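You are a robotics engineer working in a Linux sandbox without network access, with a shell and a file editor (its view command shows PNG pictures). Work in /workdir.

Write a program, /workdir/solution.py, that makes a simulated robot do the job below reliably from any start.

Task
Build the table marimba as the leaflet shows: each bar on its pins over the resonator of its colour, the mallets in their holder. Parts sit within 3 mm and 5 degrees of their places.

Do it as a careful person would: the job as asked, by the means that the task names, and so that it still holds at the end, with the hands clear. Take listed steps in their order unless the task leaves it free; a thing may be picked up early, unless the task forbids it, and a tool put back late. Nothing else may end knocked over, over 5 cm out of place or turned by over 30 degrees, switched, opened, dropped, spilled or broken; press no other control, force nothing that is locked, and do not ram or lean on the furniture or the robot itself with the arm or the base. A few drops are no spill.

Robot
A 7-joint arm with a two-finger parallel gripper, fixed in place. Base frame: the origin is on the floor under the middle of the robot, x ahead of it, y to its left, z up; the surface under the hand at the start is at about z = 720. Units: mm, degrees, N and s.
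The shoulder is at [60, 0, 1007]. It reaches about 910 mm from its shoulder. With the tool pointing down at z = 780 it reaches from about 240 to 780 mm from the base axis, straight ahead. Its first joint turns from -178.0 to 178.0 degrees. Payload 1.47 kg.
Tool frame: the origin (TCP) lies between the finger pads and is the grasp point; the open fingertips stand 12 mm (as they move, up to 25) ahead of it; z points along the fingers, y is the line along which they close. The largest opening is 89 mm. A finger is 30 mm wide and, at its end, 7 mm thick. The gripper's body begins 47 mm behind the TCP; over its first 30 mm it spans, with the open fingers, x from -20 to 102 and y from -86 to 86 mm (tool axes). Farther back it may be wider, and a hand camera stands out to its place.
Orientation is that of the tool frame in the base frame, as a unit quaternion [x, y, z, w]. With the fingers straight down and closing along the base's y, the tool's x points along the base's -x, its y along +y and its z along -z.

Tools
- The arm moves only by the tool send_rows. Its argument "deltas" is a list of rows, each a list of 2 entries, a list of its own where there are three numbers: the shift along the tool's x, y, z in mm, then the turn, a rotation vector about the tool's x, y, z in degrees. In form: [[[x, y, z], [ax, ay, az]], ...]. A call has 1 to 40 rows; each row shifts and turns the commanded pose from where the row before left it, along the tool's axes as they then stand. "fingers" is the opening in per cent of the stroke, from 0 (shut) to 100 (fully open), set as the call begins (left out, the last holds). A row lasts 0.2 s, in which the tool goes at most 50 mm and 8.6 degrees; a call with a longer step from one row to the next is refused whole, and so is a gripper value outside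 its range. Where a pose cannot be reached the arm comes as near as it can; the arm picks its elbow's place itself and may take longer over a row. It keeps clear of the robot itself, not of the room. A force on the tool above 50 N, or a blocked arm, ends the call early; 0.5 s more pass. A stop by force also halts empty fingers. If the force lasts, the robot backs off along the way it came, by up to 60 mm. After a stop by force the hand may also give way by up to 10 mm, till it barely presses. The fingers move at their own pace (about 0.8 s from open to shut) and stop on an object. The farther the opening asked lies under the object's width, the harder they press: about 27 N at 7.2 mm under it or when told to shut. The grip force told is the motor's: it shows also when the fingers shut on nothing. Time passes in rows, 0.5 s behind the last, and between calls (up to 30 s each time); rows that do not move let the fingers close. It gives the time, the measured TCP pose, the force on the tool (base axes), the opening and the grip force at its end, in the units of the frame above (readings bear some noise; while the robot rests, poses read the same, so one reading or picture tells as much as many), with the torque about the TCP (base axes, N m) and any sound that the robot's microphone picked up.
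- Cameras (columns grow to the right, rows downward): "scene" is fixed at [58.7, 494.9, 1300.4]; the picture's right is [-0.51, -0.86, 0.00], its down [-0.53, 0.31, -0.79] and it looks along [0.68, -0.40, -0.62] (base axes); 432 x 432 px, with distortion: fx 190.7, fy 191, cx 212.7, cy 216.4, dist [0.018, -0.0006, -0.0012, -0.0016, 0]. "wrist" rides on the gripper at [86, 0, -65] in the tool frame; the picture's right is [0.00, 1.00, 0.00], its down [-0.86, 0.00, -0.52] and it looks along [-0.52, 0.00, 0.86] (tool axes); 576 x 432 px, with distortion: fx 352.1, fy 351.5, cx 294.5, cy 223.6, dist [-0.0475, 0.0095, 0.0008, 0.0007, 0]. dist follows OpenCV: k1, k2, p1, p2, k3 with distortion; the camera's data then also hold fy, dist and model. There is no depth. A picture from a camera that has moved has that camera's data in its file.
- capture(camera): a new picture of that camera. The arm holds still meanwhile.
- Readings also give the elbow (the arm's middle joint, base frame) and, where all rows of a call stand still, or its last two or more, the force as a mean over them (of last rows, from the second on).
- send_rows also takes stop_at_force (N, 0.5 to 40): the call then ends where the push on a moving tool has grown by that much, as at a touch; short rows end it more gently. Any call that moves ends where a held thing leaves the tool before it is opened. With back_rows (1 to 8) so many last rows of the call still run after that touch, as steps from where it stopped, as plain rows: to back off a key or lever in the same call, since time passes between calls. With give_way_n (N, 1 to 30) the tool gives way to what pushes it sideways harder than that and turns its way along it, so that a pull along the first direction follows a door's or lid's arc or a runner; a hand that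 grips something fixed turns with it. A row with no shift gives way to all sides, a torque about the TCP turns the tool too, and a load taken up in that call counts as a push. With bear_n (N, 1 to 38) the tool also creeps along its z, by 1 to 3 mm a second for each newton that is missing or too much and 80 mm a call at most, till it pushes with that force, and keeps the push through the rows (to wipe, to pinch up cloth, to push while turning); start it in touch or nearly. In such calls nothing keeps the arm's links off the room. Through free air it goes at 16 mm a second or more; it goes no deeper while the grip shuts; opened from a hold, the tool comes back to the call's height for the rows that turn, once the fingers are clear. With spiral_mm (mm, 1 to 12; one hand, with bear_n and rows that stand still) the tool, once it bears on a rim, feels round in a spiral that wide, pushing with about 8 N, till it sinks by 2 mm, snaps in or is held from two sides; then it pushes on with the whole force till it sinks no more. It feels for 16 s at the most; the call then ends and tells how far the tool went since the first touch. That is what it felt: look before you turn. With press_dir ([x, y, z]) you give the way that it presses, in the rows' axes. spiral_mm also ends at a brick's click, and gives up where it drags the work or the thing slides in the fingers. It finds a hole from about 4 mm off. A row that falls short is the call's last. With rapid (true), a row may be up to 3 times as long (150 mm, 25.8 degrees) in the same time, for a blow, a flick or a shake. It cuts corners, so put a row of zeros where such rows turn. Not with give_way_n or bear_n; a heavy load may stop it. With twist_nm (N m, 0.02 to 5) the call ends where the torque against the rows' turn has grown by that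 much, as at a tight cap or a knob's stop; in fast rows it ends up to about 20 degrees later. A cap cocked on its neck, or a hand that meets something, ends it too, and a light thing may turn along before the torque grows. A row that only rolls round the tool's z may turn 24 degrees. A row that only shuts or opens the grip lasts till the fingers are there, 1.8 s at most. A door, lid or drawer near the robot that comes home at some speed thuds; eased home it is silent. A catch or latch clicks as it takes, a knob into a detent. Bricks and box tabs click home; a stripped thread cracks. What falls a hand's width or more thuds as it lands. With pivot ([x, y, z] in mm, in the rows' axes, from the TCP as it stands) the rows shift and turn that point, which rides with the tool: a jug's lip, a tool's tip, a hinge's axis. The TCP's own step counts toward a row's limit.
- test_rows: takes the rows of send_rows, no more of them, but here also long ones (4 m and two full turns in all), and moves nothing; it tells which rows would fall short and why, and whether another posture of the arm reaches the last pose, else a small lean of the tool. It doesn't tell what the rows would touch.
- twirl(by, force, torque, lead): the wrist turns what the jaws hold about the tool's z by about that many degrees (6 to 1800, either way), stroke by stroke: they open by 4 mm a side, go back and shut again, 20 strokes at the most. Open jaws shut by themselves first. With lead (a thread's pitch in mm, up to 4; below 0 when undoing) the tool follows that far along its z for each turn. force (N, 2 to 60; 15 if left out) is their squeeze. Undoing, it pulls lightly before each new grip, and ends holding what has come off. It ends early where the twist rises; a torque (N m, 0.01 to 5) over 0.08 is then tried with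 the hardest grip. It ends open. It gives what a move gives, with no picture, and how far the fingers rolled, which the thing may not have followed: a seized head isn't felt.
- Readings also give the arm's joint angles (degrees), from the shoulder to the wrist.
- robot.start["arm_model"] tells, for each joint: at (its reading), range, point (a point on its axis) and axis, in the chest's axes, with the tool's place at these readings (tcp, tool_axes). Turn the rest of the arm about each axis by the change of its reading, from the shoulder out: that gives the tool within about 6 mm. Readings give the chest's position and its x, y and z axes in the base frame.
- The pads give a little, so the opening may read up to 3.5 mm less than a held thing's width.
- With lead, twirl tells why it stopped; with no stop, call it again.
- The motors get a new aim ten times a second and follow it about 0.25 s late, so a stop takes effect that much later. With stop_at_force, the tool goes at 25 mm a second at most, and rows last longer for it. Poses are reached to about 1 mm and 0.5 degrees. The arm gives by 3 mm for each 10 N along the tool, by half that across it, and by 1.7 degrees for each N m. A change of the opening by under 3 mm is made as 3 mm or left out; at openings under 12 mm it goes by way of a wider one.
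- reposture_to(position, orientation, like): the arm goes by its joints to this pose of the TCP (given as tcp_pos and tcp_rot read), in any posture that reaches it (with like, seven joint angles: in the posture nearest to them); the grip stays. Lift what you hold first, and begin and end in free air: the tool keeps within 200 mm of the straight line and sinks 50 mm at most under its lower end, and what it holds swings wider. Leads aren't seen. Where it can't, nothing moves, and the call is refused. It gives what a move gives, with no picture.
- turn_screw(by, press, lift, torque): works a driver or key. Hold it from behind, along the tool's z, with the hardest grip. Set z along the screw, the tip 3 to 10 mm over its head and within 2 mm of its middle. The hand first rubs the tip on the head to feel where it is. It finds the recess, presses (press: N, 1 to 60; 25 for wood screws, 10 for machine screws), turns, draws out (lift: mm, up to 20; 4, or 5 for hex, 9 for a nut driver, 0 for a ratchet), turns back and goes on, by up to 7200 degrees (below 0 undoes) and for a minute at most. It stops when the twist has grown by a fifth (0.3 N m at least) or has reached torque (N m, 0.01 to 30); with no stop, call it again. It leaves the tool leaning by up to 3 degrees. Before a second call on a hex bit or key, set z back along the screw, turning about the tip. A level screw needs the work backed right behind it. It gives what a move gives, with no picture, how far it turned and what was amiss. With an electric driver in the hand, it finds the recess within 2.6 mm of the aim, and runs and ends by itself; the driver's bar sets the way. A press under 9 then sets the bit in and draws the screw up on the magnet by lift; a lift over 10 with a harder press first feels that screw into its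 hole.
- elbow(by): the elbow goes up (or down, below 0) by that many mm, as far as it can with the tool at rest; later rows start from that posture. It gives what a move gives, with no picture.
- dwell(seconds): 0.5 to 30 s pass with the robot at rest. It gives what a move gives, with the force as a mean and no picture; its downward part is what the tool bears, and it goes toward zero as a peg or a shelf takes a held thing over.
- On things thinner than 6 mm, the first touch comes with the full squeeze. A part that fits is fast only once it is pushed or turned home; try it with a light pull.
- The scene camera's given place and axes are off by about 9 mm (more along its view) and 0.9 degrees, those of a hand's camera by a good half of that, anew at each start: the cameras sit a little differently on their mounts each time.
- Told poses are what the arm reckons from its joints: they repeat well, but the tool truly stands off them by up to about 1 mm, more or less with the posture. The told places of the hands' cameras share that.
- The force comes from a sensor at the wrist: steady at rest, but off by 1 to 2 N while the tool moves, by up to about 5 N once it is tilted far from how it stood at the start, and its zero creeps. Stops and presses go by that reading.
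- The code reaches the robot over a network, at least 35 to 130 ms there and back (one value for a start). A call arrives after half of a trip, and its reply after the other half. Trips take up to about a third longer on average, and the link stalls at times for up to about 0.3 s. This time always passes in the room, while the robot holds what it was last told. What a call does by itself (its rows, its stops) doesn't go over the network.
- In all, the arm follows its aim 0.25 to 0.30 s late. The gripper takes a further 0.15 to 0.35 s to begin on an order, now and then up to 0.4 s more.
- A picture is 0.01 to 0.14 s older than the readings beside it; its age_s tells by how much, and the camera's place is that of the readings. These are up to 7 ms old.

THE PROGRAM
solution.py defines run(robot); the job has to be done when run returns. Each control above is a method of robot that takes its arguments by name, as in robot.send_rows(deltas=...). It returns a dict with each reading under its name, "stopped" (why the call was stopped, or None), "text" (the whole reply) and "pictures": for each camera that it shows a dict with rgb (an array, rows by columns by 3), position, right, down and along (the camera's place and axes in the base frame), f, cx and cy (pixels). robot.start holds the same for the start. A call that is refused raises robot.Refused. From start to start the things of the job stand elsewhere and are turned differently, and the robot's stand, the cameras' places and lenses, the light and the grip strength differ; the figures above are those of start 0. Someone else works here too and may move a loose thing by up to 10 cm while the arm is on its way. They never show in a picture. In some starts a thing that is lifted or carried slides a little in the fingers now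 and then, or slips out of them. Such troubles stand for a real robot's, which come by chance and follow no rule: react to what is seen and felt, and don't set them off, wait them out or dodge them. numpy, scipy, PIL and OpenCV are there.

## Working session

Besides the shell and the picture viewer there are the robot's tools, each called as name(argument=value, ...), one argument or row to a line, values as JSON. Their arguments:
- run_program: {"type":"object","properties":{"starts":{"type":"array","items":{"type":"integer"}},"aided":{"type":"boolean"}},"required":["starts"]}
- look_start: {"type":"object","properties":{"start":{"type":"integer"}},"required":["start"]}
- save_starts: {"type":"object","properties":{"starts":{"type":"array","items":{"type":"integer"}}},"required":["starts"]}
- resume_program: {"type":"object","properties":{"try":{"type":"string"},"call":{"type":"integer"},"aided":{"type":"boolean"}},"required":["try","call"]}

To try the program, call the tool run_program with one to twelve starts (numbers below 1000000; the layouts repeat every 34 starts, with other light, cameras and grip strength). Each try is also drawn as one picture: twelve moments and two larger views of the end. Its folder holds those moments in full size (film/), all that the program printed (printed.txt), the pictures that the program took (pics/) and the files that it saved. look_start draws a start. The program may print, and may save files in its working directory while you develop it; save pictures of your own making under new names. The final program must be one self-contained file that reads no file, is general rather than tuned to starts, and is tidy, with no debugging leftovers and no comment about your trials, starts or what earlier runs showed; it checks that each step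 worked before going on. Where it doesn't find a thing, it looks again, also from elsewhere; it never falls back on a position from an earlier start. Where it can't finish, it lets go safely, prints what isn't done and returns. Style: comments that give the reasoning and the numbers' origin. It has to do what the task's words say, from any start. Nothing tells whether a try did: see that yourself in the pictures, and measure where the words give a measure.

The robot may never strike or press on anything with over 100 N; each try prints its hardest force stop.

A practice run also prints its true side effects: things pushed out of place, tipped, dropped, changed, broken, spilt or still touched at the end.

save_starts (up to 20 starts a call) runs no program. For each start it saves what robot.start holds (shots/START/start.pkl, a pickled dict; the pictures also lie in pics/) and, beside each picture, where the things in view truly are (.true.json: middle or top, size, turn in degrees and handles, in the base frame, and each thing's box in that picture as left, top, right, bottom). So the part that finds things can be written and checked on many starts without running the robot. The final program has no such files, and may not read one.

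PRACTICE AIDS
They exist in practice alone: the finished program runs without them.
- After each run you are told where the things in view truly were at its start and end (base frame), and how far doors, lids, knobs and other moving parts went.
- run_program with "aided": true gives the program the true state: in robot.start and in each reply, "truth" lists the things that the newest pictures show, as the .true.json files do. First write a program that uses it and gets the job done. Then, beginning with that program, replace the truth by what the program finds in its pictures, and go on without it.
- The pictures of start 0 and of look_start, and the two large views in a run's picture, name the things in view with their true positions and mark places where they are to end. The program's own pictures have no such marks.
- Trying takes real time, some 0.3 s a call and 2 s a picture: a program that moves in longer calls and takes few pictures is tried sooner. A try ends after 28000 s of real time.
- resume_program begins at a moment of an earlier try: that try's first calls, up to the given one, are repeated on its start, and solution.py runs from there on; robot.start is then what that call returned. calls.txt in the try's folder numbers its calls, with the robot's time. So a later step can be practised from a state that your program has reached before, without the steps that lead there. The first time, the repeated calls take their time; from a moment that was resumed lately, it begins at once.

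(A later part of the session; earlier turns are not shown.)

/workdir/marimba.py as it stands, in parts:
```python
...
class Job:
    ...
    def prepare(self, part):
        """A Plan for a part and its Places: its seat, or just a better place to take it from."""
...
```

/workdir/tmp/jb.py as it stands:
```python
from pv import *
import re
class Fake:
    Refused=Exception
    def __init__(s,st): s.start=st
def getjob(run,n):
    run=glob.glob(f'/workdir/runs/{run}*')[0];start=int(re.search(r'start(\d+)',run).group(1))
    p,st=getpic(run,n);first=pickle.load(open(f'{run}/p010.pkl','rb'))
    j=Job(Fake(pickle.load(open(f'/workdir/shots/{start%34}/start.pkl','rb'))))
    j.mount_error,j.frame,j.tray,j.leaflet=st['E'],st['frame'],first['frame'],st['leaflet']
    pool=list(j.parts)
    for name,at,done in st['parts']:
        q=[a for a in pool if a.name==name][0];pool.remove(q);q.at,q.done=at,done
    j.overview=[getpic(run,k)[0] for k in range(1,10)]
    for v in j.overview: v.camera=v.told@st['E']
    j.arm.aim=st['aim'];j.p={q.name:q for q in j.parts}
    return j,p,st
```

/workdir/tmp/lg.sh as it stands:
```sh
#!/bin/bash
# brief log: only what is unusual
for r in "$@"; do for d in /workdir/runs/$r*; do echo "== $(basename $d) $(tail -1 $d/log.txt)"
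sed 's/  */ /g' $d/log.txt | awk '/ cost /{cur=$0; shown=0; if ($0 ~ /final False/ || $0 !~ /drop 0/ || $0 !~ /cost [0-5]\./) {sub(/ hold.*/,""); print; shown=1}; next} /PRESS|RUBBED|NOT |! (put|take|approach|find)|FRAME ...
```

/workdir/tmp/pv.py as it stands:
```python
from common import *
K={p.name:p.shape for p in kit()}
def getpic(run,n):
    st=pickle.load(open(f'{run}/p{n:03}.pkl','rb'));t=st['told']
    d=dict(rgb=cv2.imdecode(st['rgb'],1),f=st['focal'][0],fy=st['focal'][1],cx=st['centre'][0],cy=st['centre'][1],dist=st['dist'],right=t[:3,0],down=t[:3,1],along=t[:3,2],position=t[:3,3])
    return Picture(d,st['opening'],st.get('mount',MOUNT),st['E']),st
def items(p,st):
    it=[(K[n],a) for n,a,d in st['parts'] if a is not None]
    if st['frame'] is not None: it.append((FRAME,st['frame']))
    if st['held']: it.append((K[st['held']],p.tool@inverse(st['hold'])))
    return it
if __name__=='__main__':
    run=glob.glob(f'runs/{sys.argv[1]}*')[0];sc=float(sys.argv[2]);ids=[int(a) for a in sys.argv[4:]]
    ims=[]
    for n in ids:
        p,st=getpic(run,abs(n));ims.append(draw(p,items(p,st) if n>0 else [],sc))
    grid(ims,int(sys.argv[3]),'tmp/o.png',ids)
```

run_program(
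  starts=[107,114,115,116,117,118,119,120,121,122,123,124],
)

```text
start 107: the program ran to its end; ended at 774 s after 446 calls; force stops 0; side effects: none; picture: runs/038_start107/film.png
truly, at the start (base frame, mm): red resonator middle [673.0, 346.0, 742.0], turned 76.0 degrees; red marimba bar middle [443.0, -250.0, 742.0], turned -90.0 degrees; orange resonator middle [643.0, -214.0, 777.0], turned 162.0 degrees; orange marimba bar middle [443.0, 305.0, 742.0], turned -90.0 degrees; yellow resonator middle [586.0, 555.0, 734.0], turned -83.0 degrees; yellow marimba bar middle [443.0, 415.0, 742.0], turned -90.0 degrees; green resonator middle [542.0, -299.0, 769.0], turned 101.0 degrees; green marimba bar middle [443.0, -195.0, 742.0], turned -90.0 degrees; teal resonator middle [670.0, 276.0, 765.0], turned 87.0 degrees; teal marimba bar middle [403.0, 532.0, 732.0], turned -128.0 degrees; blue resonator middle [633.0, -275.0, 761.0], turned -109.0 degrees; blue marimba bar middle [353.0, -306.0, 736.0], turned 79.0 degrees; purple resonator middle [670.0, 451.0, 757.0], turned 43.0 degrees; purple marimba bar middle [443.0, 360.0, 742.0], turned -90.0 degrees; inlaid front panel middle [451.0, 60.0, 753.0], turned -90.0 degrees; pin rail middle [331.0, 18.0, 736.0], turned 90.0 degrees
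truly, at the end (base frame, mm): red resonator middle [575.0, 200.0, 805.0], turned 0.0 degrees; red marimba bar middle [574.0, 200.0, 870.0], turned -90.0 degrees; orange marimba bar middle [576.0, 156.0, 870.0], turned -90.0 degrees; yellow resonator middle [575.0, 110.0, 813.0], turned -180.0 degrees; yellow marimba bar middle [575.0, 111.0, 870.0], turned -90.0 degrees; green resonator middle [575.0, 65.0, 817.0], turned -179.0 degrees; green marimba bar middle [576.0, 66.0, 870.0], turned -90.0 degrees; teal resonator middle [575.0, 20.0, 821.0], turned 90.0 degrees; teal marimba bar middle [575.0, 21.0, 870.0], turned 90.0 degrees; blue resonator middle [575.0, -25.0, 825.0], turned -179.0 degrees; blue marimba bar middle [576.0, -25.0, 870.0], turned 90.0 degrees; purple resonator middle [575.0, -70.0, 829.0], turned -90.0 degrees; purple marimba bar middle [576.0, -70.0, 870.0], turned -90.0 degrees; inlaid front panel middle [510.0, 65.0, 820.0], turned -90.0 degrees; pin rail middle [535.0, 65.0, 866.0], turned 94.0 degrees; marimba mallet middle [601.0, -132.0, 857.0], turned -91.0 degrees
The marimba is built.

start 114: the program ran to its end; ended at 798 s after 482 calls; force stops 0; side effects: none; picture: runs/038_start114/film.png
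truly, at the start (base frame, mm): red resonator middle [668.0, 240.0, 743.0], turned 23.0 degrees; red marimba bar middle [443.0, -350.0, 742.0], turned -90.0 degrees; orange resonator middle [590.0, -295.0, 777.0], turned -90.0 degrees; orange marimba bar middle [443.0, 205.0, 742.0], turned -90.0 degrees; yellow resonator middle [642.0, 388.0, 773.0], turned 23.0 degrees; yellow marimba bar middle [457.0, 436.0, 726.0], turned 94.0 degrees; green resonator middle [641.0, -336.0, 769.0], turned 113.0 degrees; green marimba bar middle [443.0, -295.0, 742.0], turned -90.0 degrees; teal resonator middle [590.0, 205.0, 765.0], turned -90.0 degrees; teal marimba bar middle [371.0, 342.0, 739.0], turned 79.0 degrees; blue resonator middle [655.0, -400.0, 761.0], turned 82.0 degrees; blue marimba bar middle [443.0, -405.0, 742.0], turned -90.0 degrees; purple resonator middle [590.0, 315.0, 757.0], turned -90.0 degrees; purple marimba bar middle [443.0, 260.0, 742.0], turned -90.0 degrees; inlaid front panel middle [451.0, -40.0, 753.0], turned -90.0 degrees; pin rail middle [407.0, -40.0, 745.0], turned -90.0 degrees
truly, at the end (base frame, mm): red marimba bar middle [575.0, 100.0, 870.0], turned -90.0 degrees; orange marimba bar middle [576.0, 55.0, 870.0], turned -90.0 degrees; yellow resonator middle [575.0, 10.0, 813.0], turned 90.0 degrees; yellow marimba bar middle [575.0, 10.0, 870.0], turned 90.0 degrees; green resonator middle [575.0, -35.0, 817.0], turned 90.0 degrees; green marimba bar middle [575.0, -35.0, 870.0], turned -90.0 degrees; teal resonator middle [575.0, -81.0, 821.0], turned 90.0 degrees; teal marimba bar middle [576.0, -80.0, 870.0], turned 90.0 degrees; blue resonator middle [575.0, -125.0, 825.0], turned 90.0 degrees; blue marimba bar middle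 [575.0, -125.0, 870.0], turned -90.0 degrees; purple resonator middle [575.0, -170.0, 829.0], turned 179.0 degrees; purple marimba bar middle [576.0, -171.0, 870.0], turned -90.0 degrees; inlaid front panel middle [509.0, -34.0, 820.0], turned -90.0 degrees; pin rail middle [615.0, -34.0, 866.0], turned 87.0 degrees; marimba mallet middle [552.0, -234.0, 857.0], turned 1.0 degrees; pin rail middle [535.0, -34.0, 866.0], turned -87.0 degrees
rail: the rail slipped out of the fingers
rail: the rail slipped out of the fingers
The marimba is built.

start 115: the program ran to its end; ended at 859 s after 448 calls; force stops 0; side effects: none; picture: runs/038_start115/film.png
truly, at the start (base frame, mm): red resonator middle [673.0, 253.0, 742.0], turned 117.0 degrees; red marimba bar middle [443.0, -350.0, 742.0], turned -90.0 degrees; orange resonator middle [656.0, -400.0, 777.0], turned -70.0 degrees; orange marimba bar middle [443.0, 205.0, 742.0], turned -90.0 degrees; yellow resonator middle [590.0, 370.0, 773.0], turned -90.0 degrees; yellow marimba bar middle [443.0, 315.0, 742.0], turned -90.0 degrees; green resonator middle [500.0, -400.0, 769.0], turned -83.0 degrees; green marimba bar middle [443.0, -295.0, 742.0], turned -90.0 degrees; teal resonator middle [654.0, 193.0, 765.0], turned -67.0 degrees; teal marimba bar middle [460.0, 418.0, 737.0], turned -144.0 degrees; blue resonator middle [590.0, -350.0, 761.0], turned -90.0 degrees; blue marimba bar middle [355.0, -407.0, 736.0], turned -99.0 degrees; purple resonator middle [643.0, 371.0, 757.0], turned -112.0 degrees; purple marimba bar middle [443.0, 260.0, 742.0], turned -90.0 degrees; inlaid front panel middle [451.0, -40.0, 753.0], turned -90.0 degrees; pin rail middle [407.0, -40.0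, 745.0], turned -90.0 degrees
truly, at the end (base frame, mm): red resonator middle [575.0, 100.0, 805.0], turned 0.0 degrees; red marimba bar middle [443.0, -350.0, 742.0], turned -90.0 degrees; orange resonator middle [575.0, 55.0, 809.0], turned 0.0 degrees; orange marimba bar middle [443.0, 205.0, 742.0], turned -90.0 degrees; yellow resonator middle [575.0, 10.0, 813.0], turned 0.0 degrees; yellow marimba bar middle [443.0, 315.0, 742.0], turned -90.0 degrees; green resonator middle [575.0, -35.0, 817.0], turned 90.0 degrees; green marimba bar middle [443.0, -295.0, 742.0], turned -90.0 degrees; teal resonator middle [576.0, -80.0, 821.0], turned 180.0 degrees; teal marimba bar middle [460.0, 418.0, 737.0], turned -144.0 degrees; blue resonator middle [575.0, -125.0, 825.0], turned -180.0 degrees; blue marimba bar middle [355.0, -407.0, 736.0], turned -99.0 degrees; purple resonator middle [575.0, -170.0, 829.0], turned 90.0 degrees; purple marimba bar middle [443.0, 260.0, 742.0], turned -90.0 degrees; inlaid front panel middle [472.0, -45.0, 746.0], turned -90.0 degrees; pin rail middle [407.0, -40.0, 745.0], turned -90.0 degrees
panel: the panel slipped out of the fingers
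panel: the hand finds no room to take the panel
panel: the panel is not to be seen
panel: the fingers met something on their way to the panel
panel: the panel is not where it seemed to be
panel: the hand finds no room to take the panel
Stopped: a step of the leaflet could not be finished
Not done: panel, rail, rail, red bar, orange bar, yellow bar, green bar, teal bar, blue bar, purple bar, mallet, mallet

start 116: the program ran to its end; ended at 1051 s after 554 calls; force stops 0; side effects: none; picture: runs/038_start116/film.png
truly, at the start (base frame, mm): red resonator middle [642.0, 368.0, 743.0], turned -170.0 degrees; red marimba bar middle [443.0, -250.0, 742.0], turned -90.0 degrees; orange resonator middle [590.0, -195.0, 777.0], turned -90.0 degrees; orange marimba bar middle [443.0, 305.0, 742.0], turned -90.0 degrees; yellow resonator middle [657.0, 503.0, 773.0], turned -58.0 degrees; yellow marimba bar middle [443.0, 415.0, 742.0], turned -90.0 degrees; green resonator middle [590.0, -305.0, 769.0], turned -90.0 degrees; green marimba bar middle [443.0, -195.0, 742.0], turned -90.0 degrees; teal resonator middle [590.0, 305.0, 765.0], turned -90.0 degrees; teal marimba bar middle [412.0, 513.0, 732.0], turned 91.0 degrees; blue resonator middle [668.0, -247.0, 761.0], turned -140.0 degrees; blue marimba bar middle [377.0, -333.0, 735.0], turned 60.0 degrees; purple resonator middle [590.0, 415.0, 757.0], turned -90.0 degrees; purple marimba bar middle [443.0, 360.0, 742.0], turned -90.0 degrees; inlaid front panel middle [451.0, 60.0, 753.0], turned -90.0 degrees; pin rail middle [407.0, 60.0, 745.0], turned -90.0 degrees
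truly, at the end (base frame, mm): red resonator middle [576.0, 200.0, 805.0], turned 180.0 degrees; red marimba bar middle [694.0, 1.0, 732.0], turned 179.0 degrees; orange resonator middle [576.0, 156.0, 809.0], turned 0.0 degrees; orange marimba bar middle [575.0, 156.0, 870.0], turned -91.0 degrees; yellow resonator middle [576.0, 110.0, 813.0], turned 0.0 degrees; yellow marimba bar middle [576.0, 111.0, 870.0], turned -90.0 degrees; green resonator middle [576.0, 65.0, 817.0], turned 90.0 degrees; green marimba bar middle [576.0, 66.0, 870.0], turned -89.0 degrees; teal resonator middle [576.0, 20.0, 821.0], turned -90.0 degrees; teal marimba bar middle [412.0, 515.0, 731.0], turned 90.0 degrees; blue resonator middle [576.0, -25.0, 825.0], turned -180.0 degrees; blue marimba bar middle [377.0, -333.0, 735.0], turned 60.0 degrees; purple resonator middle [576.0, -69.0, 829.0], turned -180.0 degrees; purple marimba bar middle [443.0, 360.0, 742.0], turned -90.0 degrees; inlaid front panel middle [510.0, 65.0, 820.0], turned -90.0 degrees; pin rail middle [536.0, 66.0, 866.0], turned -87.0 degrees
red resonator: the red resonator slipped out of the fingers
red bar: the red bar slipped out of the fingers
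yellow bar: the yellow bar slipped out of the fingers
red bar: the hand finds no room to take the red bar
red bar: the hand finds no room to take the red bar
red bar: the hand finds no room to take the red bar
red bar: the hand finds no room to take the red bar
red bar: the hand finds no room to take the red bar
Stopped: a step of the leaflet could not be finished
Not done: red bar, teal bar, blue bar, purple bar, mallet, mallet

start 117: the program ran to its end; ended at 725 s after 437 calls; force stops 0; side effects: none; picture: runs/038_start117/film.png
truly, at the start (base frame, mm): red resonator middle [540.0, 260.0, 781.0], turned -90.0 degrees; red marimba bar middle [393.0, -350.0, 742.0], turned -90.0 degrees; orange resonator middle [611.0, -297.0, 777.0], turned -179.0 degrees; orange marimba bar middle [416.0, 178.0, 741.0], turned -89.0 degrees; yellow resonator middle [539.0, 416.0, 764.0], turned -92.0 degrees; yellow marimba bar middle [393.0, 315.0, 742.0], turned -90.0 degrees; green resonator middle [469.0, -412.0, 769.0], turned 162.0 degrees; green marimba bar middle [393.0, -295.0, 742.0], turned -90.0 degrees; teal resonator middle [584.0, 193.0, 765.0], turned 33.0 degrees; teal marimba bar middle [376.0, 420.0, 733.0], turned -144.0 degrees; blue resonator middle [616.0, -355.0, 761.0], turned -161.0 degrees; blue marimba bar middle [345.0, -410.0, 742.0], turned 82.0 degrees; purple resonator middle [605.0, 353.0, 757.0], turned 133.0 degrees; purple marimba bar middle [332.0, 261.0, 740.0], turned 101.0 degrees; inlaid front panel middle [401.0, -40.0, 753.0], turned -90.0 degrees; pin rail middle [357.0, -40.0, 745.0], turned -90.0 degrees
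truly, at the end (base frame, mm): red resonator middle [525.0, 100.0, 805.0], turned 0.0 degrees; red marimba bar middle [526.0, 100.0, 870.0], turned -90.0 degrees; orange marimba bar middle [525.0, 55.0, 870.0], turned 90.0 degrees; yellow marimba bar middle [526.0, 10.0, 870.0], turned -90.0 degrees; green resonator middle [525.0, -35.0, 817.0], turned -90.0 degrees; green marimba bar middle [526.0, -35.0, 870.0], turned -90.0 degrees; teal resonator middle [525.0, -80.0, 821.0], turned 0.0 degrees; teal marimba bar middle [525.0, -80.0, 870.0], turned 90.0 degrees; blue resonator middle [525.0, -125.0, 825.0], turned -180.0 degrees; blue marimba bar middle [526.0, -125.0, 870.0], turned -90.0 degrees; purple resonator middle [525.0, -170.0, 829.0], turned 0.0 degrees; purple marimba bar middle [525.0, -170.0, 870.0], turned 90.0 degrees; inlaid front panel middle [460.0, -35.0, 820.0], turned -90.0 degrees; pin rail middle [565.0, -36.0, 866.0], turned 86.0 degrees; marimba mallet middle [500.0, -230.0, 857.0], turned 44.0 degrees; pin rail middle [486.0, -34.0, 866.0], turned -87.0 degrees
teal bar: the teal bar slipped out of the fingers
The marimba is built.

start 118: the program did not end by itself; ended at 680 s after 409 calls; force stops 0; side effects: none; picture: runs/038_start118/film.png
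truly, at the start (base frame, mm): red resonator middle [584.0, 198.0, 742.0], turned -129.0 degrees; red marimba bar middle [343.0, -350.0, 742.0], turned -90.0 degrees; orange resonator middle [546.0, -349.0, 777.0], turned -177.0 degrees; orange marimba bar middle [343.0, 205.0, 742.0], turned -90.0 degrees; yellow resonator middle [490.0, 370.0, 773.0], turned -90.0 degrees; yellow marimba bar middle [343.0, 315.0, 742.0], turned -90.0 degrees; green resonator middle [556.0, -427.0, 769.0], turned -119.0 degrees; green marimba bar middle [343.0, -295.0, 742.0], turned -90.0 degrees; teal resonator middle [490.0, 205.0, 765.0], turned -90.0 degrees; teal marimba bar middle [264.0, 412.0, 736.0], turned 48.0 degrees; blue resonator middle [436.0, -414.0, 761.0], turned 81.0 degrees; blue marimba bar middle [343.0, -405.0, 742.0], turned -90.0 degrees; purple resonator middle [555.0, 398.0, 757.0], turned -143.0 degrees; purple marimba bar middle [343.0, 260.0, 742.0], turned -90.0 degrees; inlaid front panel middle [351.0, -40.0, 753.0], turned -90.0 degrees; pin rail middle [307.0, -40.0, 745.0], turned -90.0 degrees
truly, at the end (base frame, mm): red resonator middle [475.0, 100.0, 805.0], turned 0.0 degrees; red marimba bar middle [476.0, 100.0, 870.0], turned -90.0 degrees; orange marimba bar middle [476.0, 55.0, 870.0], turned -90.0 degrees; yellow resonator middle [476.0, 10.0, 813.0], turned 0.0 degrees; yellow marimba bar middle [475.0, 10.0, 870.0], turned -90.0 degrees; green resonator middle [475.0, -36.0, 817.0], turned -90.0 degrees; green marimba bar middle [476.0, -35.0, 870.0], turned -90.0 degrees; teal resonator middle [476.0, -81.0, 821.0], turned 90.0 degrees; teal marimba bar middle [476.0, -80.0, 870.0], turned -90.0 degrees; blue resonator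 middle [475.0, -125.0, 825.0], turned 90.0 degrees; blue marimba bar middle [475.0, -125.0, 870.0], turned -90.0 degrees; purple resonator middle [475.0, -170.0, 829.0], turned 90.0 degrees; purple marimba bar middle [476.0, -170.0, 870.0], turned -90.0 degrees; inlaid front panel middle [409.0, -35.0, 820.0], turned -90.0 degrees; pin rail middle [436.0, -35.0, 866.0], turned -87.0 degrees; marimba mallet middle [490.0, -465.0, 808.0], turned -90.0 degrees
yellow bar: the fingers slipped onto a thinner piece of the yellow bar
yellow bar: the yellow bar slipped out of the fingers

start 119: the program ran to its end; ended at 920 s after 523 calls; force stops 0; side effects: none; picture: runs/038_start119/film.png
truly, at the start (base frame, mm): red resonator middle [656.0, 327.0, 743.0], turned 164.0 degrees; red marimba bar middle [443.0, -300.0, 742.0], turned -90.0 degrees; orange resonator middle [644.0, -303.0, 777.0], turned 83.0 degrees; orange marimba bar middle [443.0, 255.0, 742.0], turned -90.0 degrees; yellow resonator middle [590.0, 420.0, 773.0], turned -90.0 degrees; yellow marimba bar middle [443.0, 365.0, 742.0], turned -90.0 degrees; green resonator middle [536.0, -365.0, 769.0], turned 61.0 degrees; green marimba bar middle [443.0, -245.0, 742.0], turned -90.0 degrees; teal resonator middle [715.0, 247.0, 737.0], turned 87.0 degrees; teal marimba bar middle [411.0, 487.0, 732.0], turned -150.0 degrees; blue resonator middle [658.0, -247.0, 761.0], turned -140.0 degrees; blue marimba bar middle [407.0, -391.0, 740.0], turned -118.0 degrees; purple resonator middle [639.0, 446.0, 757.0], turned -21.0 degrees; purple marimba bar middle [494.0, 318.0, 742.0], turned -96.0 degrees; inlaid front panel middle [451.0, 10.0, 753.0], turned -90.0 degrees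; pin rail middle [407.0, 10.0, 745.0], turned -90.0 degrees
truly, at the end (base frame, mm): red marimba bar middle [575.0, 150.0, 870.0], turned -90.0 degrees; orange marimba bar middle [575.0, 105.0, 870.0], turned -90.0 degrees; yellow marimba bar middle [576.0, 60.0, 870.0], turned -90.0 degrees; green resonator middle [575.0, 15.0, 817.0], turned -90.0 degrees; green marimba bar middle [575.0, 15.0, 870.0], turned -90.0 degrees; teal resonator middle [575.0, -30.0, 821.0], turned 0.0 degrees; teal marimba bar middle [575.0, -30.0, 870.0], turned 90.0 degrees; blue resonator middle [576.0, -75.0, 825.0], turned -180.0 degrees; blue marimba bar middle [576.0, -75.0, 870.0], turned -90.0 degrees; purple resonator middle [575.0, -120.0, 829.0], turned -180.0 degrees; purple marimba bar middle [575.0, -120.0, 870.0], turned -90.0 degrees; inlaid front panel middle [510.0, 15.0, 820.0], turned -90.0 degrees; pin rail middle [615.0, 15.0, 866.0], turned -93.0 degrees; marimba mallet middle [550.0, -180.0, 857.0], turned -31.0 degrees; pin rail middle [535.0, 14.0, 866.0], turned -87.0 degrees; marimba mallet middle [601.0, -181.0, 857.0], turned -91.0 degrees
blue bar: the blue bar slipped out of the fingers
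blue bar: the hand finds no room to take the blue bar
blue bar: the blue bar slipped out of the fingers
The marimba is built.

start 120: the program ran to its end; ended at 767 s after 460 calls; force stops 0; side effects: none; picture: runs/038_start120/film.png
truly, at the start (base frame, mm): red resonator middle [590.0, 210.0, 781.0], turned -90.0 degrees; red marimba bar middle [443.0, -400.0, 742.0], turned -90.0 degrees; orange resonator middle [640.0, -331.0, 777.0], turned -5.0 degrees; orange marimba bar middle [443.0, 155.0, 742.0], turned -90.0 degrees; yellow resonator middle [656.0, 403.0, 734.0], turned -115.0 degrees; yellow marimba bar middle [443.0, 265.0, 742.0], turned -90.0 degrees; green resonator middle [658.0, -396.0, 769.0], turned 150.0 degrees; green marimba bar middle [443.0, -345.0, 742.0], turned -90.0 degrees; teal resonator middle [666.0, 156.0, 765.0], turned -97.0 degrees; teal marimba bar middle [492.0, 371.0, 736.0], turned 134.0 degrees; blue resonator middle [655.0, -462.0, 761.0], turned 37.0 degrees; blue marimba bar middle [415.0, -488.0, 741.0], turned -133.0 degrees; purple resonator middle [678.0, 327.0, 757.0], turned -80.0 degrees; purple marimba bar middle [443.0, 210.0, 742.0], turned -90.0 degrees; inlaid front panel middle [451.0, -90.0, 753.0], turned -90.0 degrees; pin rail middle [407.0, -90.0, 745.0], turned -90.0 degrees
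truly, at the end (base frame, mm): red resonator middle [575.0, 50.0, 805.0], turned -90.0 degrees; red marimba bar middle [576.0, 50.0, 870.0], turned -90.0 degrees; orange resonator middle [576.0, 5.0, 809.0], turned 90.0 degrees; orange marimba bar middle [576.0, 5.0, 870.0], turned -90.0 degrees; yellow resonator middle [575.0, -40.0, 813.0], turned 91.0 degrees; yellow marimba bar middle [575.0, -40.0, 870.0], turned -90.0 degrees; green resonator middle [575.0, -85.0, 817.0], turned 180.0 degrees; green marimba bar middle [576.0, -85.0, 870.0], turned -90.0 degrees; teal resonator middle [575.0, -130.0, 821.0], turned 90.0 degrees; teal marimba bar middle [576.0, -131.0, 870.0], turned 90.0 degrees; blue resonator middle [575.0, -175.0, 825.0], turned 0.0 degrees; blue marimba bar middle [576.0, -176.0, 870.0], turned 90.0 degrees; purple resonator middle [575.0, -220.0, 829.0], turned 180.0 degrees; purple marimba bar middle [575.0, -220.0, 870.0], turned -90.0 degrees; inlaid front panel middle [510.0, -85.0, 820.0], turned -90.0 degrees; pin rail middle [615.0, -86.0, 866.0], turned 87.0 degrees
red resonator: the red resonator slipped out of the fingers
blue bar: the fingers met something on their way to the blue bar
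The marimba is built.

start 121: the program ran to its end; ended at 828 s after 467 calls; force stops 0; side effects: none; picture: runs/038_start121/film.png
truly, at the start (base frame, mm): red resonator middle [640.0, 205.0, 741.0], turned 135.0 degrees; red marimba bar middle [393.0, -350.0, 742.0], turned -90.0 degrees; orange resonator middle [540.0, -295.0, 777.0], turned -90.0 degrees; orange marimba bar middle [380.0, 192.0, 742.0], turned 104.0 degrees; yellow resonator middle [540.0, 370.0, 773.0], turned -90.0 degrees; yellow marimba bar middle [341.0, 376.0, 741.0], turned -98.0 degrees; green resonator middle [603.0, -327.0, 769.0], turned 68.0 degrees; green marimba bar middle [393.0, -295.0, 742.0], turned -90.0 degrees; teal resonator middle [540.0, 205.0, 765.0], turned -90.0 degrees; teal marimba bar middle [518.0, 445.0, 726.0], turned -100.0 degrees; blue resonator middle [540.0, -350.0, 761.0], turned -90.0 degrees; blue marimba bar middle [393.0, -405.0, 742.0], turned -90.0 degrees; purple resonator middle [598.0, 375.0, 757.0], turned -111.0 degrees; purple marimba bar middle [387.0, 281.0, 742.0], turned 116.0 degrees; inlaid front panel middle [401.0, -40.0, 753.0], turned -90.0 degrees; pin rail middle [357.0, -40.0, 745.0], turned -90.0 degrees
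truly, at the end (base frame, mm): red resonator middle [525.0, 100.0, 805.0], turned 0.0 degrees; red marimba bar middle [525.0, 100.0, 870.0], turned 90.0 degrees; orange marimba bar middle [526.0, 55.0, 870.0], turned 90.0 degrees; yellow resonator middle [526.0, 10.0, 813.0], turned 0.0 degrees; yellow marimba bar middle [527.0, 11.0, 870.0], turned -90.0 degrees; green resonator middle [525.0, -35.0, 817.0], turned 0.0 degrees; green marimba bar middle [526.0, -35.0, 870.0], turned -90.0 degrees; teal resonator middle [525.0, -80.0, 821.0], turned 90.0 degrees; teal marimba bar middle [526.0, -80.0, 870.0], turned -90.0 degrees; blue resonator middle [525.0, -125.0, 825.0], turned -180.0 degrees; blue marimba bar middle [525.0, -125.0, 870.0], turned -90.0 degrees; purple resonator middle [525.0, -170.0, 829.0], turned 90.0 degrees; purple marimba bar middle [525.0, -170.0, 870.0], turned 90.0 degrees; inlaid front panel middle [459.0, -35.0, 820.0], turned -90.0 degrees; pin rail middle [566.0, -35.0, 866.0], turned 87.0 degrees; marimba mallet middle [551.0, -230.0, 857.0], turned -60.0 degrees
red bar: the red bar slipped out of the fingers
The marimba is built.

start 122: the program ran to its end; ended at 778 s after 455 calls; force stops 0; side effects: none; picture: runs/038_start122/film.png
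truly, at the start (base frame, mm): red resonator middle [640.0, 310.0, 781.0], turned -90.0 degrees; red marimba bar middle [493.0, -300.0, 742.0], turned -90.0 degrees; orange resonator middle [640.0, -245.0, 777.0], turned -90.0 degrees; orange marimba bar middle [516.0, 245.0, 742.0], turned -80.0 degrees; yellow resonator middle [698.0, 438.0, 773.0], turned -164.0 degrees; yellow marimba bar middle [509.0, 327.0, 742.0], turned -84.0 degrees; green resonator middle [677.0, -365.0, 769.0], turned 1.0 degrees; green marimba bar middle [493.0, -245.0, 742.0], turned -90.0 degrees; teal resonator middle [700.0, 288.0, 765.0], turned 177.0 degrees; teal marimba bar middle [478.0, 472.0, 736.0], turned 155.0 degrees; blue resonator middle [693.0, -286.0, 761.0], turned 133.0 degrees; blue marimba bar middle [527.0, -348.0, 742.0], turned 89.0 degrees; purple resonator middle [640.0, 365.0, 757.0], turned -90.0 degrees; purple marimba bar middle [378.0, 331.0, 726.0], turned -179.0 degrees; inlaid front panel middle [501.0, 10.0, 753.0], turned -90.0 degrees; pin rail middle [457.0, 10.0, 745.0], turned -90.0 degrees
truly, at the end (base frame, mm): red marimba bar middle [626.0, 151.0, 870.0], turned -90.0 degrees; orange resonator middle [626.0, 105.0, 809.0], turned 0.0 degrees; orange marimba bar middle [626.0, 105.0, 870.0], turned -90.0 degrees; yellow resonator middle [625.0, 60.0, 813.0], turned -90.0 degrees; yellow marimba bar middle [626.0, 60.0, 870.0], turned -90.0 degrees; green resonator middle [626.0, 15.0, 817.0], turned 180.0 degrees; green marimba bar middle [625.0, 15.0, 870.0], turned -90.0 degrees; teal resonator middle [625.0, -30.0, 821.0], turned 90.0 degrees; teal marimba bar middle [626.0, -30.0, 870.0], turned 90.0 degrees; blue resonator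 middle [626.0, -75.0, 825.0], turned 90.0 degrees; blue marimba bar middle [626.0, -75.0, 870.0], turned 90.0 degrees; purple resonator middle [626.0, -120.0, 829.0], turned -180.0 degrees; purple marimba bar middle [625.0, -120.0, 870.0], turned 90.0 degrees; inlaid front panel middle [560.0, 15.0, 820.0], turned -90.0 degrees; pin rail middle [586.0, 15.0, 866.0], turned 93.0 degrees; marimba mallet middle [601.0, -179.0, 857.0], turned -31.0 degrees
orange bar: the orange bar slipped out of the fingers
orange bar: there is no free way
The marimba is built.

start 123: the program ran to its end; ended at 799 s after 450 calls; force stops 0; side effects: none; picture: runs/038_start123/film.png
truly, at the start (base frame, mm): red resonator middle [490.0, 360.0, 781.0], turned -90.0 degrees; red marimba bar middle [343.0, -250.0, 742.0], turned -90.0 degrees; orange resonator middle [538.0, -183.0, 777.0], turned -155.0 degrees; orange marimba bar middle [343.0, 305.0, 742.0], turned -90.0 degrees; yellow resonator middle [553.0, 574.0, 734.0], turned -76.0 degrees; yellow marimba bar middle [343.0, 415.0, 742.0], turned -90.0 degrees; green resonator middle [545.0, -256.0, 769.0], turned -9.0 degrees; green marimba bar middle [343.0, -195.0, 742.0], turned -90.0 degrees; teal resonator middle [545.0, 322.0, 765.0], turned -70.0 degrees; teal marimba bar middle [338.0, 530.0, 735.0], turned -144.0 degrees; blue resonator middle [490.0, -250.0, 761.0], turned -90.0 degrees; blue marimba bar middle [343.0, -305.0, 742.0], turned -90.0 degrees; purple resonator middle [568.0, 449.0, 757.0], turned -171.0 degrees; purple marimba bar middle [343.0, 360.0, 742.0], turned -90.0 degrees; inlaid front panel middle [351.0, 60.0, 753.0], turned -90.0 degrees; pin rail middle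 [307.0, 60.0, 745.0], turned -90.0 degrees
truly, at the end (base frame, mm): red resonator middle [474.0, 200.0, 805.0], turned 0.0 degrees; red marimba bar middle [476.0, 199.0, 870.0], turned -90.0 degrees; orange resonator middle [475.0, 155.0, 809.0], turned 0.0 degrees; orange marimba bar middle [475.0, 154.0, 870.0], turned -90.0 degrees; yellow resonator middle [474.0, 110.0, 813.0], turned -180.0 degrees; yellow marimba bar middle [475.0, 109.0, 870.0], turned -90.0 degrees; green resonator middle [475.0, 64.0, 817.0], turned 0.0 degrees; green marimba bar middle [475.0, 64.0, 870.0], turned 90.0 degrees; teal resonator middle [475.0, 20.0, 821.0], turned 0.0 degrees; teal marimba bar middle [476.0, 19.0, 870.0], turned 90.0 degrees; blue resonator middle [475.0, -26.0, 825.0], turned -180.0 degrees; blue marimba bar middle [476.0, -26.0, 870.0], turned -90.0 degrees; purple resonator middle [475.0, -70.0, 829.0], turned 90.0 degrees; purple marimba bar middle [475.0, -71.0, 870.0], turned -90.0 degrees; inlaid front panel middle [408.0, 64.0, 820.0], turned -90.0 degrees; pin rail middle [435.0, 65.0, 866.0], turned -86.0 degrees
yellow resonator: the yellow resonator slipped out of the fingers
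green bar: the green bar slipped out of the fingers
The marimba is built.

start 124: the program ran to its end; ended at 947 s after 535 calls; force stops 0; side effects: none; picture: runs/038_start124/film.png
truly, at the start (base frame, mm): red resonator middle [615.0, 207.0, 743.0], turned -52.0 degrees; red marimba bar middle [393.0, -350.0, 742.0], turned -90.0 degrees; orange resonator middle [617.0, -373.0, 777.0], turned 105.0 degrees; orange marimba bar middle [393.0, 205.0, 742.0], turned -90.0 degrees; yellow resonator middle [540.0, 370.0, 773.0], turned -90.0 degrees; yellow marimba bar middle [393.0, 315.0, 742.0], turned -90.0 degrees; green resonator middle [540.0, -405.0, 769.0], turned -90.0 degrees; green marimba bar middle [393.0, -295.0, 742.0], turned -90.0 degrees; teal resonator middle [540.0, 205.0, 765.0], turned -90.0 degrees; teal marimba bar middle [366.0, 424.0, 732.0], turned 71.0 degrees; blue resonator middle [601.0, -313.0, 761.0], turned 35.0 degrees; blue marimba bar middle [393.0, -405.0, 742.0], turned -90.0 degrees; purple resonator middle [599.0, 368.0, 757.0], turned -66.0 degrees; purple marimba bar middle [393.0, 260.0, 742.0], turned -90.0 degrees; inlaid front panel middle [401.0, -40.0, 753.0], turned -90.0 degrees; pin rail middle [357.0, -40.0, 745.0], turned -90.0 degrees
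truly, at the end (base frame, mm): red resonator middle [525.0, 99.0, 805.0], turned 0.0 degrees; red marimba bar middle [526.0, 100.0, 870.0], turned -90.0 degrees; orange marimba bar middle [524.0, 55.0, 870.0], turned 90.0 degrees; yellow marimba bar middle [525.0, 11.0, 870.0], turned -90.0 degrees; green resonator middle [525.0, -35.0, 817.0], turned -90.0 degrees; green marimba bar middle [525.0, -35.0, 870.0], turned -90.0 degrees; teal resonator middle [525.0, -80.0, 821.0], turned 90.0 degrees; teal marimba bar middle [524.0, -80.0, 870.0], turned 90.0 degrees; blue resonator middle [525.0, -125.0, 825.0], turned 0.0 degrees; blue marimba bar middle [525.0, -125.0, 870.0], turned -90.0 degrees; purple resonator middle [525.0, -170.0, 829.0], turned 180.0 degrees; purple marimba bar middle [525.0, -171.0, 870.0], turned -90.0 degrees; inlaid front panel middle [459.0, -35.0, 820.0], turned 90.0 degrees; pin rail middle [565.0, -34.0, 866.0], turned 87.0 degrees; marimba mallet middle [551.0, -232.0, 857.0], turned -90.0 degrees; pin rail middle [485.0, -35.0, 866.0], turned -86.0 degrees
panel: the panel slipped out of the fingers
red bar: the red bar slipped out of the fingers
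orange bar: the orange bar slipped out of the fingers
green bar: the green bar slipped out of the fingers
red bar: the red bar slipped out of the fingers
teal bar: the teal bar slipped out of the fingers
The marimba is built.
```

```bash
cd /workdir; cat runs/038_start118/printed.txt | tail -20; tail -15 runs/038_start118/log.txt | cut -c1-200; tail -5 runs/038_start118/calls.txt | cut -c1-200; ls runs/038_start118 | grep -v pkl; tail -qn1 runs/038_*/log.txt; free -m; df -h /workdir | tail -1
```

```text
yellow bar: the fingers slipped onto a thinner piece of the yellow bar
yellow bar: the yellow bar slipped out of the fingers
[661]   pic 86 lag [-0.13  0.21 -0.08 -0.1  -0.09 -0.15] q [-15.   6.  -5. 115.  -3.  68. -19.]
[661]   held: change [-0.79  0.09 -0.25 -0.03  0.05 -0.09] edges 0.78 paint 1.00 n 74
[666]   lowered [ 0.26  0.24  0.07 -0.15 -0.06 -0.08] F [0.0, 0.1, 0.8] T [0.0, 0.01, 0.03]
[669]   pic 87 lag [-0.09  0.24 -0.01 -0.14 -0.16 -0.01] q [-15.   4.  -5. 111.  -3.  74. -19.]
[669]   sits purple bar 1 edges 0.94 n 84 [ 0.61  0.1  -0.01 -0.   -0.03 -0.06]
[671]   pic 88 lag [-0.23  0.14 -0.46 -0.   -0.27 -0.01] q [ 18. -44.   0. 151. -13.  48. -38.]
[676]   pic 89 lag [ 0.05 -0.14  0.17 -0.17  0.14  0.12] q [-74. -38.  34. 137.  42.  90. 170.]
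[680]   pic 90 lag [ 0.11 -0.32 -0.23  0.22 -0.04  0.06] q [-38. -31.  -1. 137.  21.  54.  14.]
[680]   sits red bar 3 edges 0.95 n 316 [ 1.18  0.2   0.04 -0.01 -0.01  0.1 ]
[680]   sits orange bar 3 edges 0.95 n 312 [ 0.81  0.68  0.05 -0.    0.01 -0.06]
[680]   sits yellow bar 3 edges 0.93 n 289 [-0.01  0.03  0.04 -0.01  0.03  0.08]
[680]   sits green bar 3 edges 0.96 n 279 [ 0.83  0.46  0.05 -0.01  0.01  0.  ]
[680]   sits teal bar 3 edges 0.96 n 284 [ 1.26  0.19  0.08 -0.    0.01  0.13]
[680]   sits blue bar 3 edges 0.95 n 215 [-0.13  0.48  0.08  0.   -0.    0.03]
[680]   sits purple bar 3 edges 0.91 n 174 [ 0.58 -0.09  0.03  0.   -0.   -0.11]
402 671.1 s capture
403 675.9 s reposture_to
404 676.0 s capture
405 679.8 s reposture_to
406 679.8 s capture
calls.txt
film
film.png
log.txt
pics
printed.txt
solution.py
[773] cpu 79 pictures 93
[798] cpu 86 pictures 110
[859] cpu 161 pictures 158
[1051] cpu 149 pictures 148
[725] cpu 87 pictures 92
[680]   sits purple bar 3 edges 0.91 n 174 [ 0.58 -0.09  0.03  0.   -0.   -0.11]
[920] cpu 94 pictures 118
[766] cpu 80 pictures 100
[828] cpu 94 pictures 106
[777] cpu 88 pictures 98
[799] cpu 88 pictures 99
[947] cpu 110 pictures 123
               total        used        free      shared  buff/cache   available
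Mem:            3984         305        3751          13         103        3679
Swap:              0           0           0
/dev/vda        252G  8.9G   73G  11% /
```

```bash
cd /workdir && N=45 tmp/lg.sh 038_start115 038_start116 | grep -v swing
```

```text
== 038_start115 [859] cpu 161 pictures 158
[246] RED RESONATOR [720. 278. 745.] cost 1.4 w26/40 tilt 2/2 drop 0 final False
[274] RED RESONATOR [525. 447. 737.] cost 7.9 w32/46 tilt 38/50 drop 10 final True
[321] PANEL [451. -39. 753.] cost 0.9 w6/20 tilt 10/10 drop 0 final True
[336] stop: stopped in row 4: the held thing left the tool; the commanded pose is now the measured one F [0.1, 0.0, -0.1] T [
[336] ! put the panel slipped out of the fingers
[359] located; missing ['panel']
[369] located; missing ['panel']
[398] ! approach the hand finds no room to take the panel
[420] located; missing ['panel']
[430] located; missing ['panel']
[458] located; missing ['panel']
[485] located; missing ['panel']
[517] located; missing ['panel']
[548] located; missing ['panel']
[558] located; missing ['panel']
[583] located; missing ['panel']
[612] located; missing ['panel']
[644] PANEL [484. -31. 747.] cost 1.1 w6/20 tilt 13/10 drop 0 final True
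[664] ! take the fingers met something on their way to the panel
[698] located; missing ['panel']
[711] located; missing ['panel']
[721] PANEL [517. -60. 849.] cost 0.7 w6/20 tilt 6/10 drop 0 final True
[731] located; missing ['panel']
[754] located; missing ['panel']
[767] located; missing ['panel']
[778] PANEL [513. -15. 828.] cost 0.8 w6/20 tilt 6/10 drop 0 final True
[788] located; missing ['panel']
[811] located; missing ['panel']
[811] ! approach the panel is not where it seemed to be
[834] located; missing ['panel']
[845] ! approach the hand finds no room to take the panel
== 038_start116 [1051] cpu 149 pictures 148
[233] RED RESONATOR [634. 419. 746.] cost 4.0 w26/40 tilt 18/18 drop 0 final False
[258] stop: stopped in row 4: the held thing left the tool; the commanded pose is now the measured one F [-0.2, -0.3, 0.9] T 
[258] ! put the red resonator slipped out of the fingers
[282] RED RESONATOR [563. 664. 737.] cost 2.7 w26/40 tilt 12/12 drop 0 final False
[312] RED RESONATOR [525. 545. 737.] cost 15.2 w14/28 tilt 10/10 drop 0 final False
[344] RED RESONATOR [585. 545. 737.] cost 6.7 w32/46 tilt 38/50 drop 0 final True
[498] RED BAR [ 444. -251. 742.] cost 1.7 w28/42 tilt 10/10 drop 0 final True
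[516] ! put the red bar slipped out of the fingers
[541] YELLOW BAR [444. 414. 742.] cost 2.4 w28/42 tilt 0/0 drop 0 final True
[559] ! put the yellow bar slipped out of the fingers
[559] GREEN BAR [ 443. -196. 742.] cost 1.3 w28/42 tilt 10/10 drop 0 final True
[567] located; missing ['yellow bar']
[588] PRESS () {'give_way_n': 2} [580.02 64.18 919.8 ] F [0.0, 0.0, 4.9]
[588] NOT IN [ 0.51 -0.18 27.86 0.12 0. 0.15]
[597] PRESS () {'give_way_n': 2} [580.82 64.37 919.8 ] F [0.5, 0.1, 4.7]
[615] PRESS () {'spiral_mm': 3} [580.32 68.27 919.6 ] F [1.5, -1.6, 4.8]
[615] NOT IN [ 0.72 3.98 27.66 -0.06 0.2 -0.42]
[638] PRESS () {'give_way_n': 2} [581.34 64.57 921.1 ] F [0.7, -0.2, 4.0]
[656] PRESS () {'spiral_mm': 3} [580.54 68.17 921. ] F [-1.2, -1.8, 4.5]
[656] NOT IN [ 0.51 3.69 28.14 -0.14 0.04 -0. ]
[665] PRESS () {'give_way_n': 2} [580.14 65.09 920.9 ] F [-0.7, -0.5, 6.3]
[682] PRESS () {'spiral_mm': 3} [577.34 67.09 921. ] F [-0.2, -2.3, 5.5]
[682] NOT IN [-2.96 2.67 27.87 0.12 0.35 0.18]
[705] PRESS () {'give_way_n': 2} [579.85 64.5 904.7 ] F [-0.3, -0.5, 4.4]
[717] stop: stopped in row 11: it sank and bears again, or is held from two sides; the commanded pose is now the measured one
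[717] PRESS () {'spiral_mm': 3} [577.75 65.7 899.4 ] F [1.2, -0.2, -0.4]
[730] RED BAR [435. 415. 726.] cost 8.4 w28/42 tilt 0/0 drop 0 final True
[736] located; missing ['red bar', 'yellow bar']
[746] located; missing ['red bar', 'yellow bar']
[774] ! approach the hand finds no room to take the red bar
[774] YELLOW BAR [569. 189. 877.] cost 2.3 w28/42 tilt 13/0 drop 0 final True
[784] located; missing ['red bar']
[825] ! approach the hand finds no room to take the red bar
[858] located; missing ['red bar']
[882] located; missing ['red bar']
[896] located; missing ['red bar']
[912] located; missing ['red bar']
```

```bash
cd /workdir && for d in runs/038_*; do echo $d $(stat -c %y $d/log.txt | cut -c12-19) $(stat -c %y $d/film.png | cut -c12-19) $(ls $d/*.pkl | wc -l); done; ls -la --time-style=full-iso runs/038_start118 | tail -8; ls runs/038_start118/pics | tail -3; dmesg 2>/dev/null | tail -5
cd tmp; export OMP_NUM_THREADS=1 OPENBLAS_NUM_THREADS=1; cat > t53.py <<'E'
from jb import *
import resource,time
j,p,st=getjob('038_start118',90)
print('rss',resource.getrusage(0).ru_maxrss/1024)
for part in j.parts:
    if part.kind=='mallet':
        print(part.at)
        t=time.time();pl=j.prepare(part)[0];print(pl and pl.cost,time.time()-t,'rss',resource.getrusage(0).ru_maxrss/1024)
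E
timeout 300 python t53.py
```

```text
runs/038_start107 02:29:40 00:00:00 93
runs/038_start114 02:31:12 00:00:00 110
runs/038_start115 02:32:04 00:00:00 158
runs/038_start116 02:39:19 00:00:00 148
runs/038_start117 02:29:06 00:00:00 92
runs/038_start118 02:28:15 00:00:00 90
runs/038_start119 02:33:53 00:00:00 118
runs/038_start120 02:29:36 00:00:00 100
runs/038_start121 02:30:56 00:00:00 106
runs/038_start122 02:30:46 00:00:00 98
runs/038_start123 02:30:45 00:00:00 99
runs/038_start124 02:34:44 00:00:00 123
-rw-r--r--   1 agent agent  307600 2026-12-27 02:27:52.622195335 +0000 p086.pkl
-rw-r--r--   1 agent agent  326459 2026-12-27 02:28:01.905772185 +0000 p087.pkl
-rw-r--r--   1 agent agent  387669 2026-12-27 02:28:05.322312179 +0000 p088.pkl
-rw-r--r--   1 agent agent  387708 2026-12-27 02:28:09.605526372 +0000 p089.pkl
-rw-r--r--   1 agent agent  390345 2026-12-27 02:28:13.617398842 +0000 p090.pkl
drwxr-xr-x   2 agent agent   12288 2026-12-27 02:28:13.585505259 +0000 pics
-rw-r--r--   1 agent agent     125 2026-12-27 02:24:20.761752551 +0000 printed.txt
-rw-r--r--   1 agent agent  123130 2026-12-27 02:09:03.529236775 +0000 solution.py
452_wrist.png
455_wrist.json
455_wrist.png
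rss 114.5
[[   1.      0.     -0.02  417.79]
 [  -0.      1.      0.02 -462.2 ]
 [   0.02   -0.02    1.    875.18]
 [   0.      0.      0.      1.  ]]
1.8551555146565262 1.5869925022125244 rss 445.14453125
[[   1.      0.05    0.    489.99]
 [  -0.05    1.      0.   -464.88]
 [  -0.     -0.      1.    875.51]
 [   0.      0.      0.      1.  ]]
1.865053416062225 1.143324851989746 rss 445.14453125
```

```bash
cd /workdir && grep -n "pic\|!\|PANEL\|held" runs/038_start115/log.txt | sed -n '/PANEL/,$p' | cut -c1-110 | head -32; cat tmp/mv.py; ls runs/038_start115/film
```

```text
97:[321] PANEL [451. -39. 753.] cost 0.9 w6/20 tilt 10/10 drop 0 final True hold [-4.35  0.   24.65]
98:[328]   pic 39 lag [ 0.19  0.33 -0.43  0.03  0.15 -0.04] q [-13.  -2.   0. 140.  14.  45.  67.]
101:[336]   stop: stopped in row 4: the held thing left the tool; the commanded pose is now the measured one F
102:[336]   ! travel the panel slipped out of the fingers
103:[336]   ! line_up the panel slipped out of the fingers
104:[336]   ! put the panel slipped out of the fingers
105:[339]   pic 40 lag [ 0.22  0.45 -0.1  -0.25 -0.08  0.15] q [ 13. -23.   0. 137. -12.  40. -42.]
106:[343]   pic 41 lag [ 0.07 -0.25  0.13  0.01 -0.13  0.1 ] q [ -19.  -13.   -3.  125.   26.   69. -168.]
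107:[347]   pic 42 lag [ 0.1   0.14  0.17  0.03 -0.01 -0.03] q [-32. -14.   2. 124.  20.  48.  22.]
108:[351]   pic 43 lag [ 0.07 -0.19  0.08 -0.02 -0.06 -0.16] q [ 13. -23.   0. 137. -11.  40. -42.]
109:[354]   pic 44 lag [ 0.02 -0.68 -0.55 -0.16 -0.07 -0.15] q [ -19.  -13.   -3.  125.   26.   69. -168.]
110:[359]   pic 45 lag [-0.01 -1.04 -0.02 -0.26  0.01  0.28] q [-32. -14.   2. 124.  20.  48.  22.]
112:[365]   pic 46 lag [-0.22 -0.8  -0.38 -0.08 -0.11  0.22] q [  2. -30.   1. 139. -23.  64.  93.]
113:[369]   pic 47 lag [ 0.6  -0.64  0.22  0.07  0.05  0.02] q [-15. -29.  -2. 138.  23.  65. -95.]
115:[376]   pic 48 lag [ 0.34 -0.3  -0.27 -0.05  0.23  0.18] q [ 44. -15.  -0. 126. -30.  46.  62.]
116:[379]   pic 49 lag [ 0.11 -0.14  0.15  0.06  0.04  0.02] q [ 29.  10.   3. 100.  14.  54. -46.]
117:[382]   pic 50 lag [ 0.05 -0.48 -0.46 -0.08  0.09  0.1 ] q [ 18.   0.  -5. 108.  -4.  66. -75.]
118:[384]   pic 51 lag [ 0.12 -1.04 -0.14 -0.03  0.2   0.14] q [ -17.   -3.   -2.  112.   24.   75. -164.]
119:[388]   pic 52 lag [ 0.19 -0.33 -0.03  0.03 -0.05  0.23] q [ -7. -44.  -0. 152.   4.  48.  -9.]
120:[391]   pic 53 lag [ 0.18  1.13 -0.22  0.1   0.12  0.06] q [-20.   4.  -2. 103.   5.  67.  67.]
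121:[394]   pic 54 lag [0.55 1.44 0.08 0.16 0.03 0.01] q [-34.  15.  -2.  91. -13.  57.  40.]
122:[398]   pic 55 lag [-0.46  0.38 -0.59  0.06  0.14 -0.19] q [-46.  -6.  -3. 117.  32.  48. -67.]
124:[398] PANEL [467. -42. 733.] NO PLAN
125:[398]   ! approach the hand finds no room to take the panel
126:[401]   pic 56 lag [-0.59  0.41 -0.01 -0.13  0.17 -0.06] q [ 13. -23.   0. 136. -12.  40. -42.]
127:[404]   pic 57 lag [ 0.14 -0.47 -0.69  0.05 -0.09 -0.12] q [ -19.  -13.   -3.  125.   26.   69. -168.]
128:[409]   pic 58 lag [ 0.57  0.24 -0.21 -0.05  0.11  0.04] q [-30. -14.   1. 124.  19.  48.  23.]
129:[412]   pic 59 lag [-0.58  0.21 -0.52 -0.02  0.3   0.19] q [ 14. -23.  -0. 136. -11.  40. -42.]
130:[415]   pic 60 lag [-0.11 -0.36 -0.44 -0.01 -0.09 -0.13] q [ -19.  -13.   -2.  125.   27.   69. -168.]
131:[420]   pic 61 lag [ 0.18  0.31 -0.01 -0.2   0.13 -0.02] q [-29. -14.  -0. 124.  19.  48.  23.]
133:[426]   pic 62 lag [ 0.3   0.38 -0.04 -0.18  0.13  0.27] q [  2. -31.   1. 140. -24.  62.  95.]
134:[430]   pic 63 lag [ 0.02 -0.08 -0.32  0.2   0.11 -0.17] q [-15. -30.  -1. 140.  24.  62. -97.]
"""mv.py scale cols run:pic ... (pictures from several runs)"""
from pv import *
ims=[];ids=[]
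for a in sys.argv[3:]:
    r,n=a.split(':');n=int(n);run=glob.glob(f'/workdir/runs/{r}')[0]
    p,st=getpic(run,abs(n));ims.append(draw(p,items(p,st) if n>0 else [],float(sys.argv[1])));ids.append(a)
grid(ims,int(sys.argv[2]),'/workdir/tmp/o.png',ids)
00_0s.png
01_26s.png
02_86s.png
03_113s.png
04_160s.png
05_203s.png
06_282s.png
07_351s.png
08_497s.png
09_627s.png
10_815s.png
11_859s.png
```

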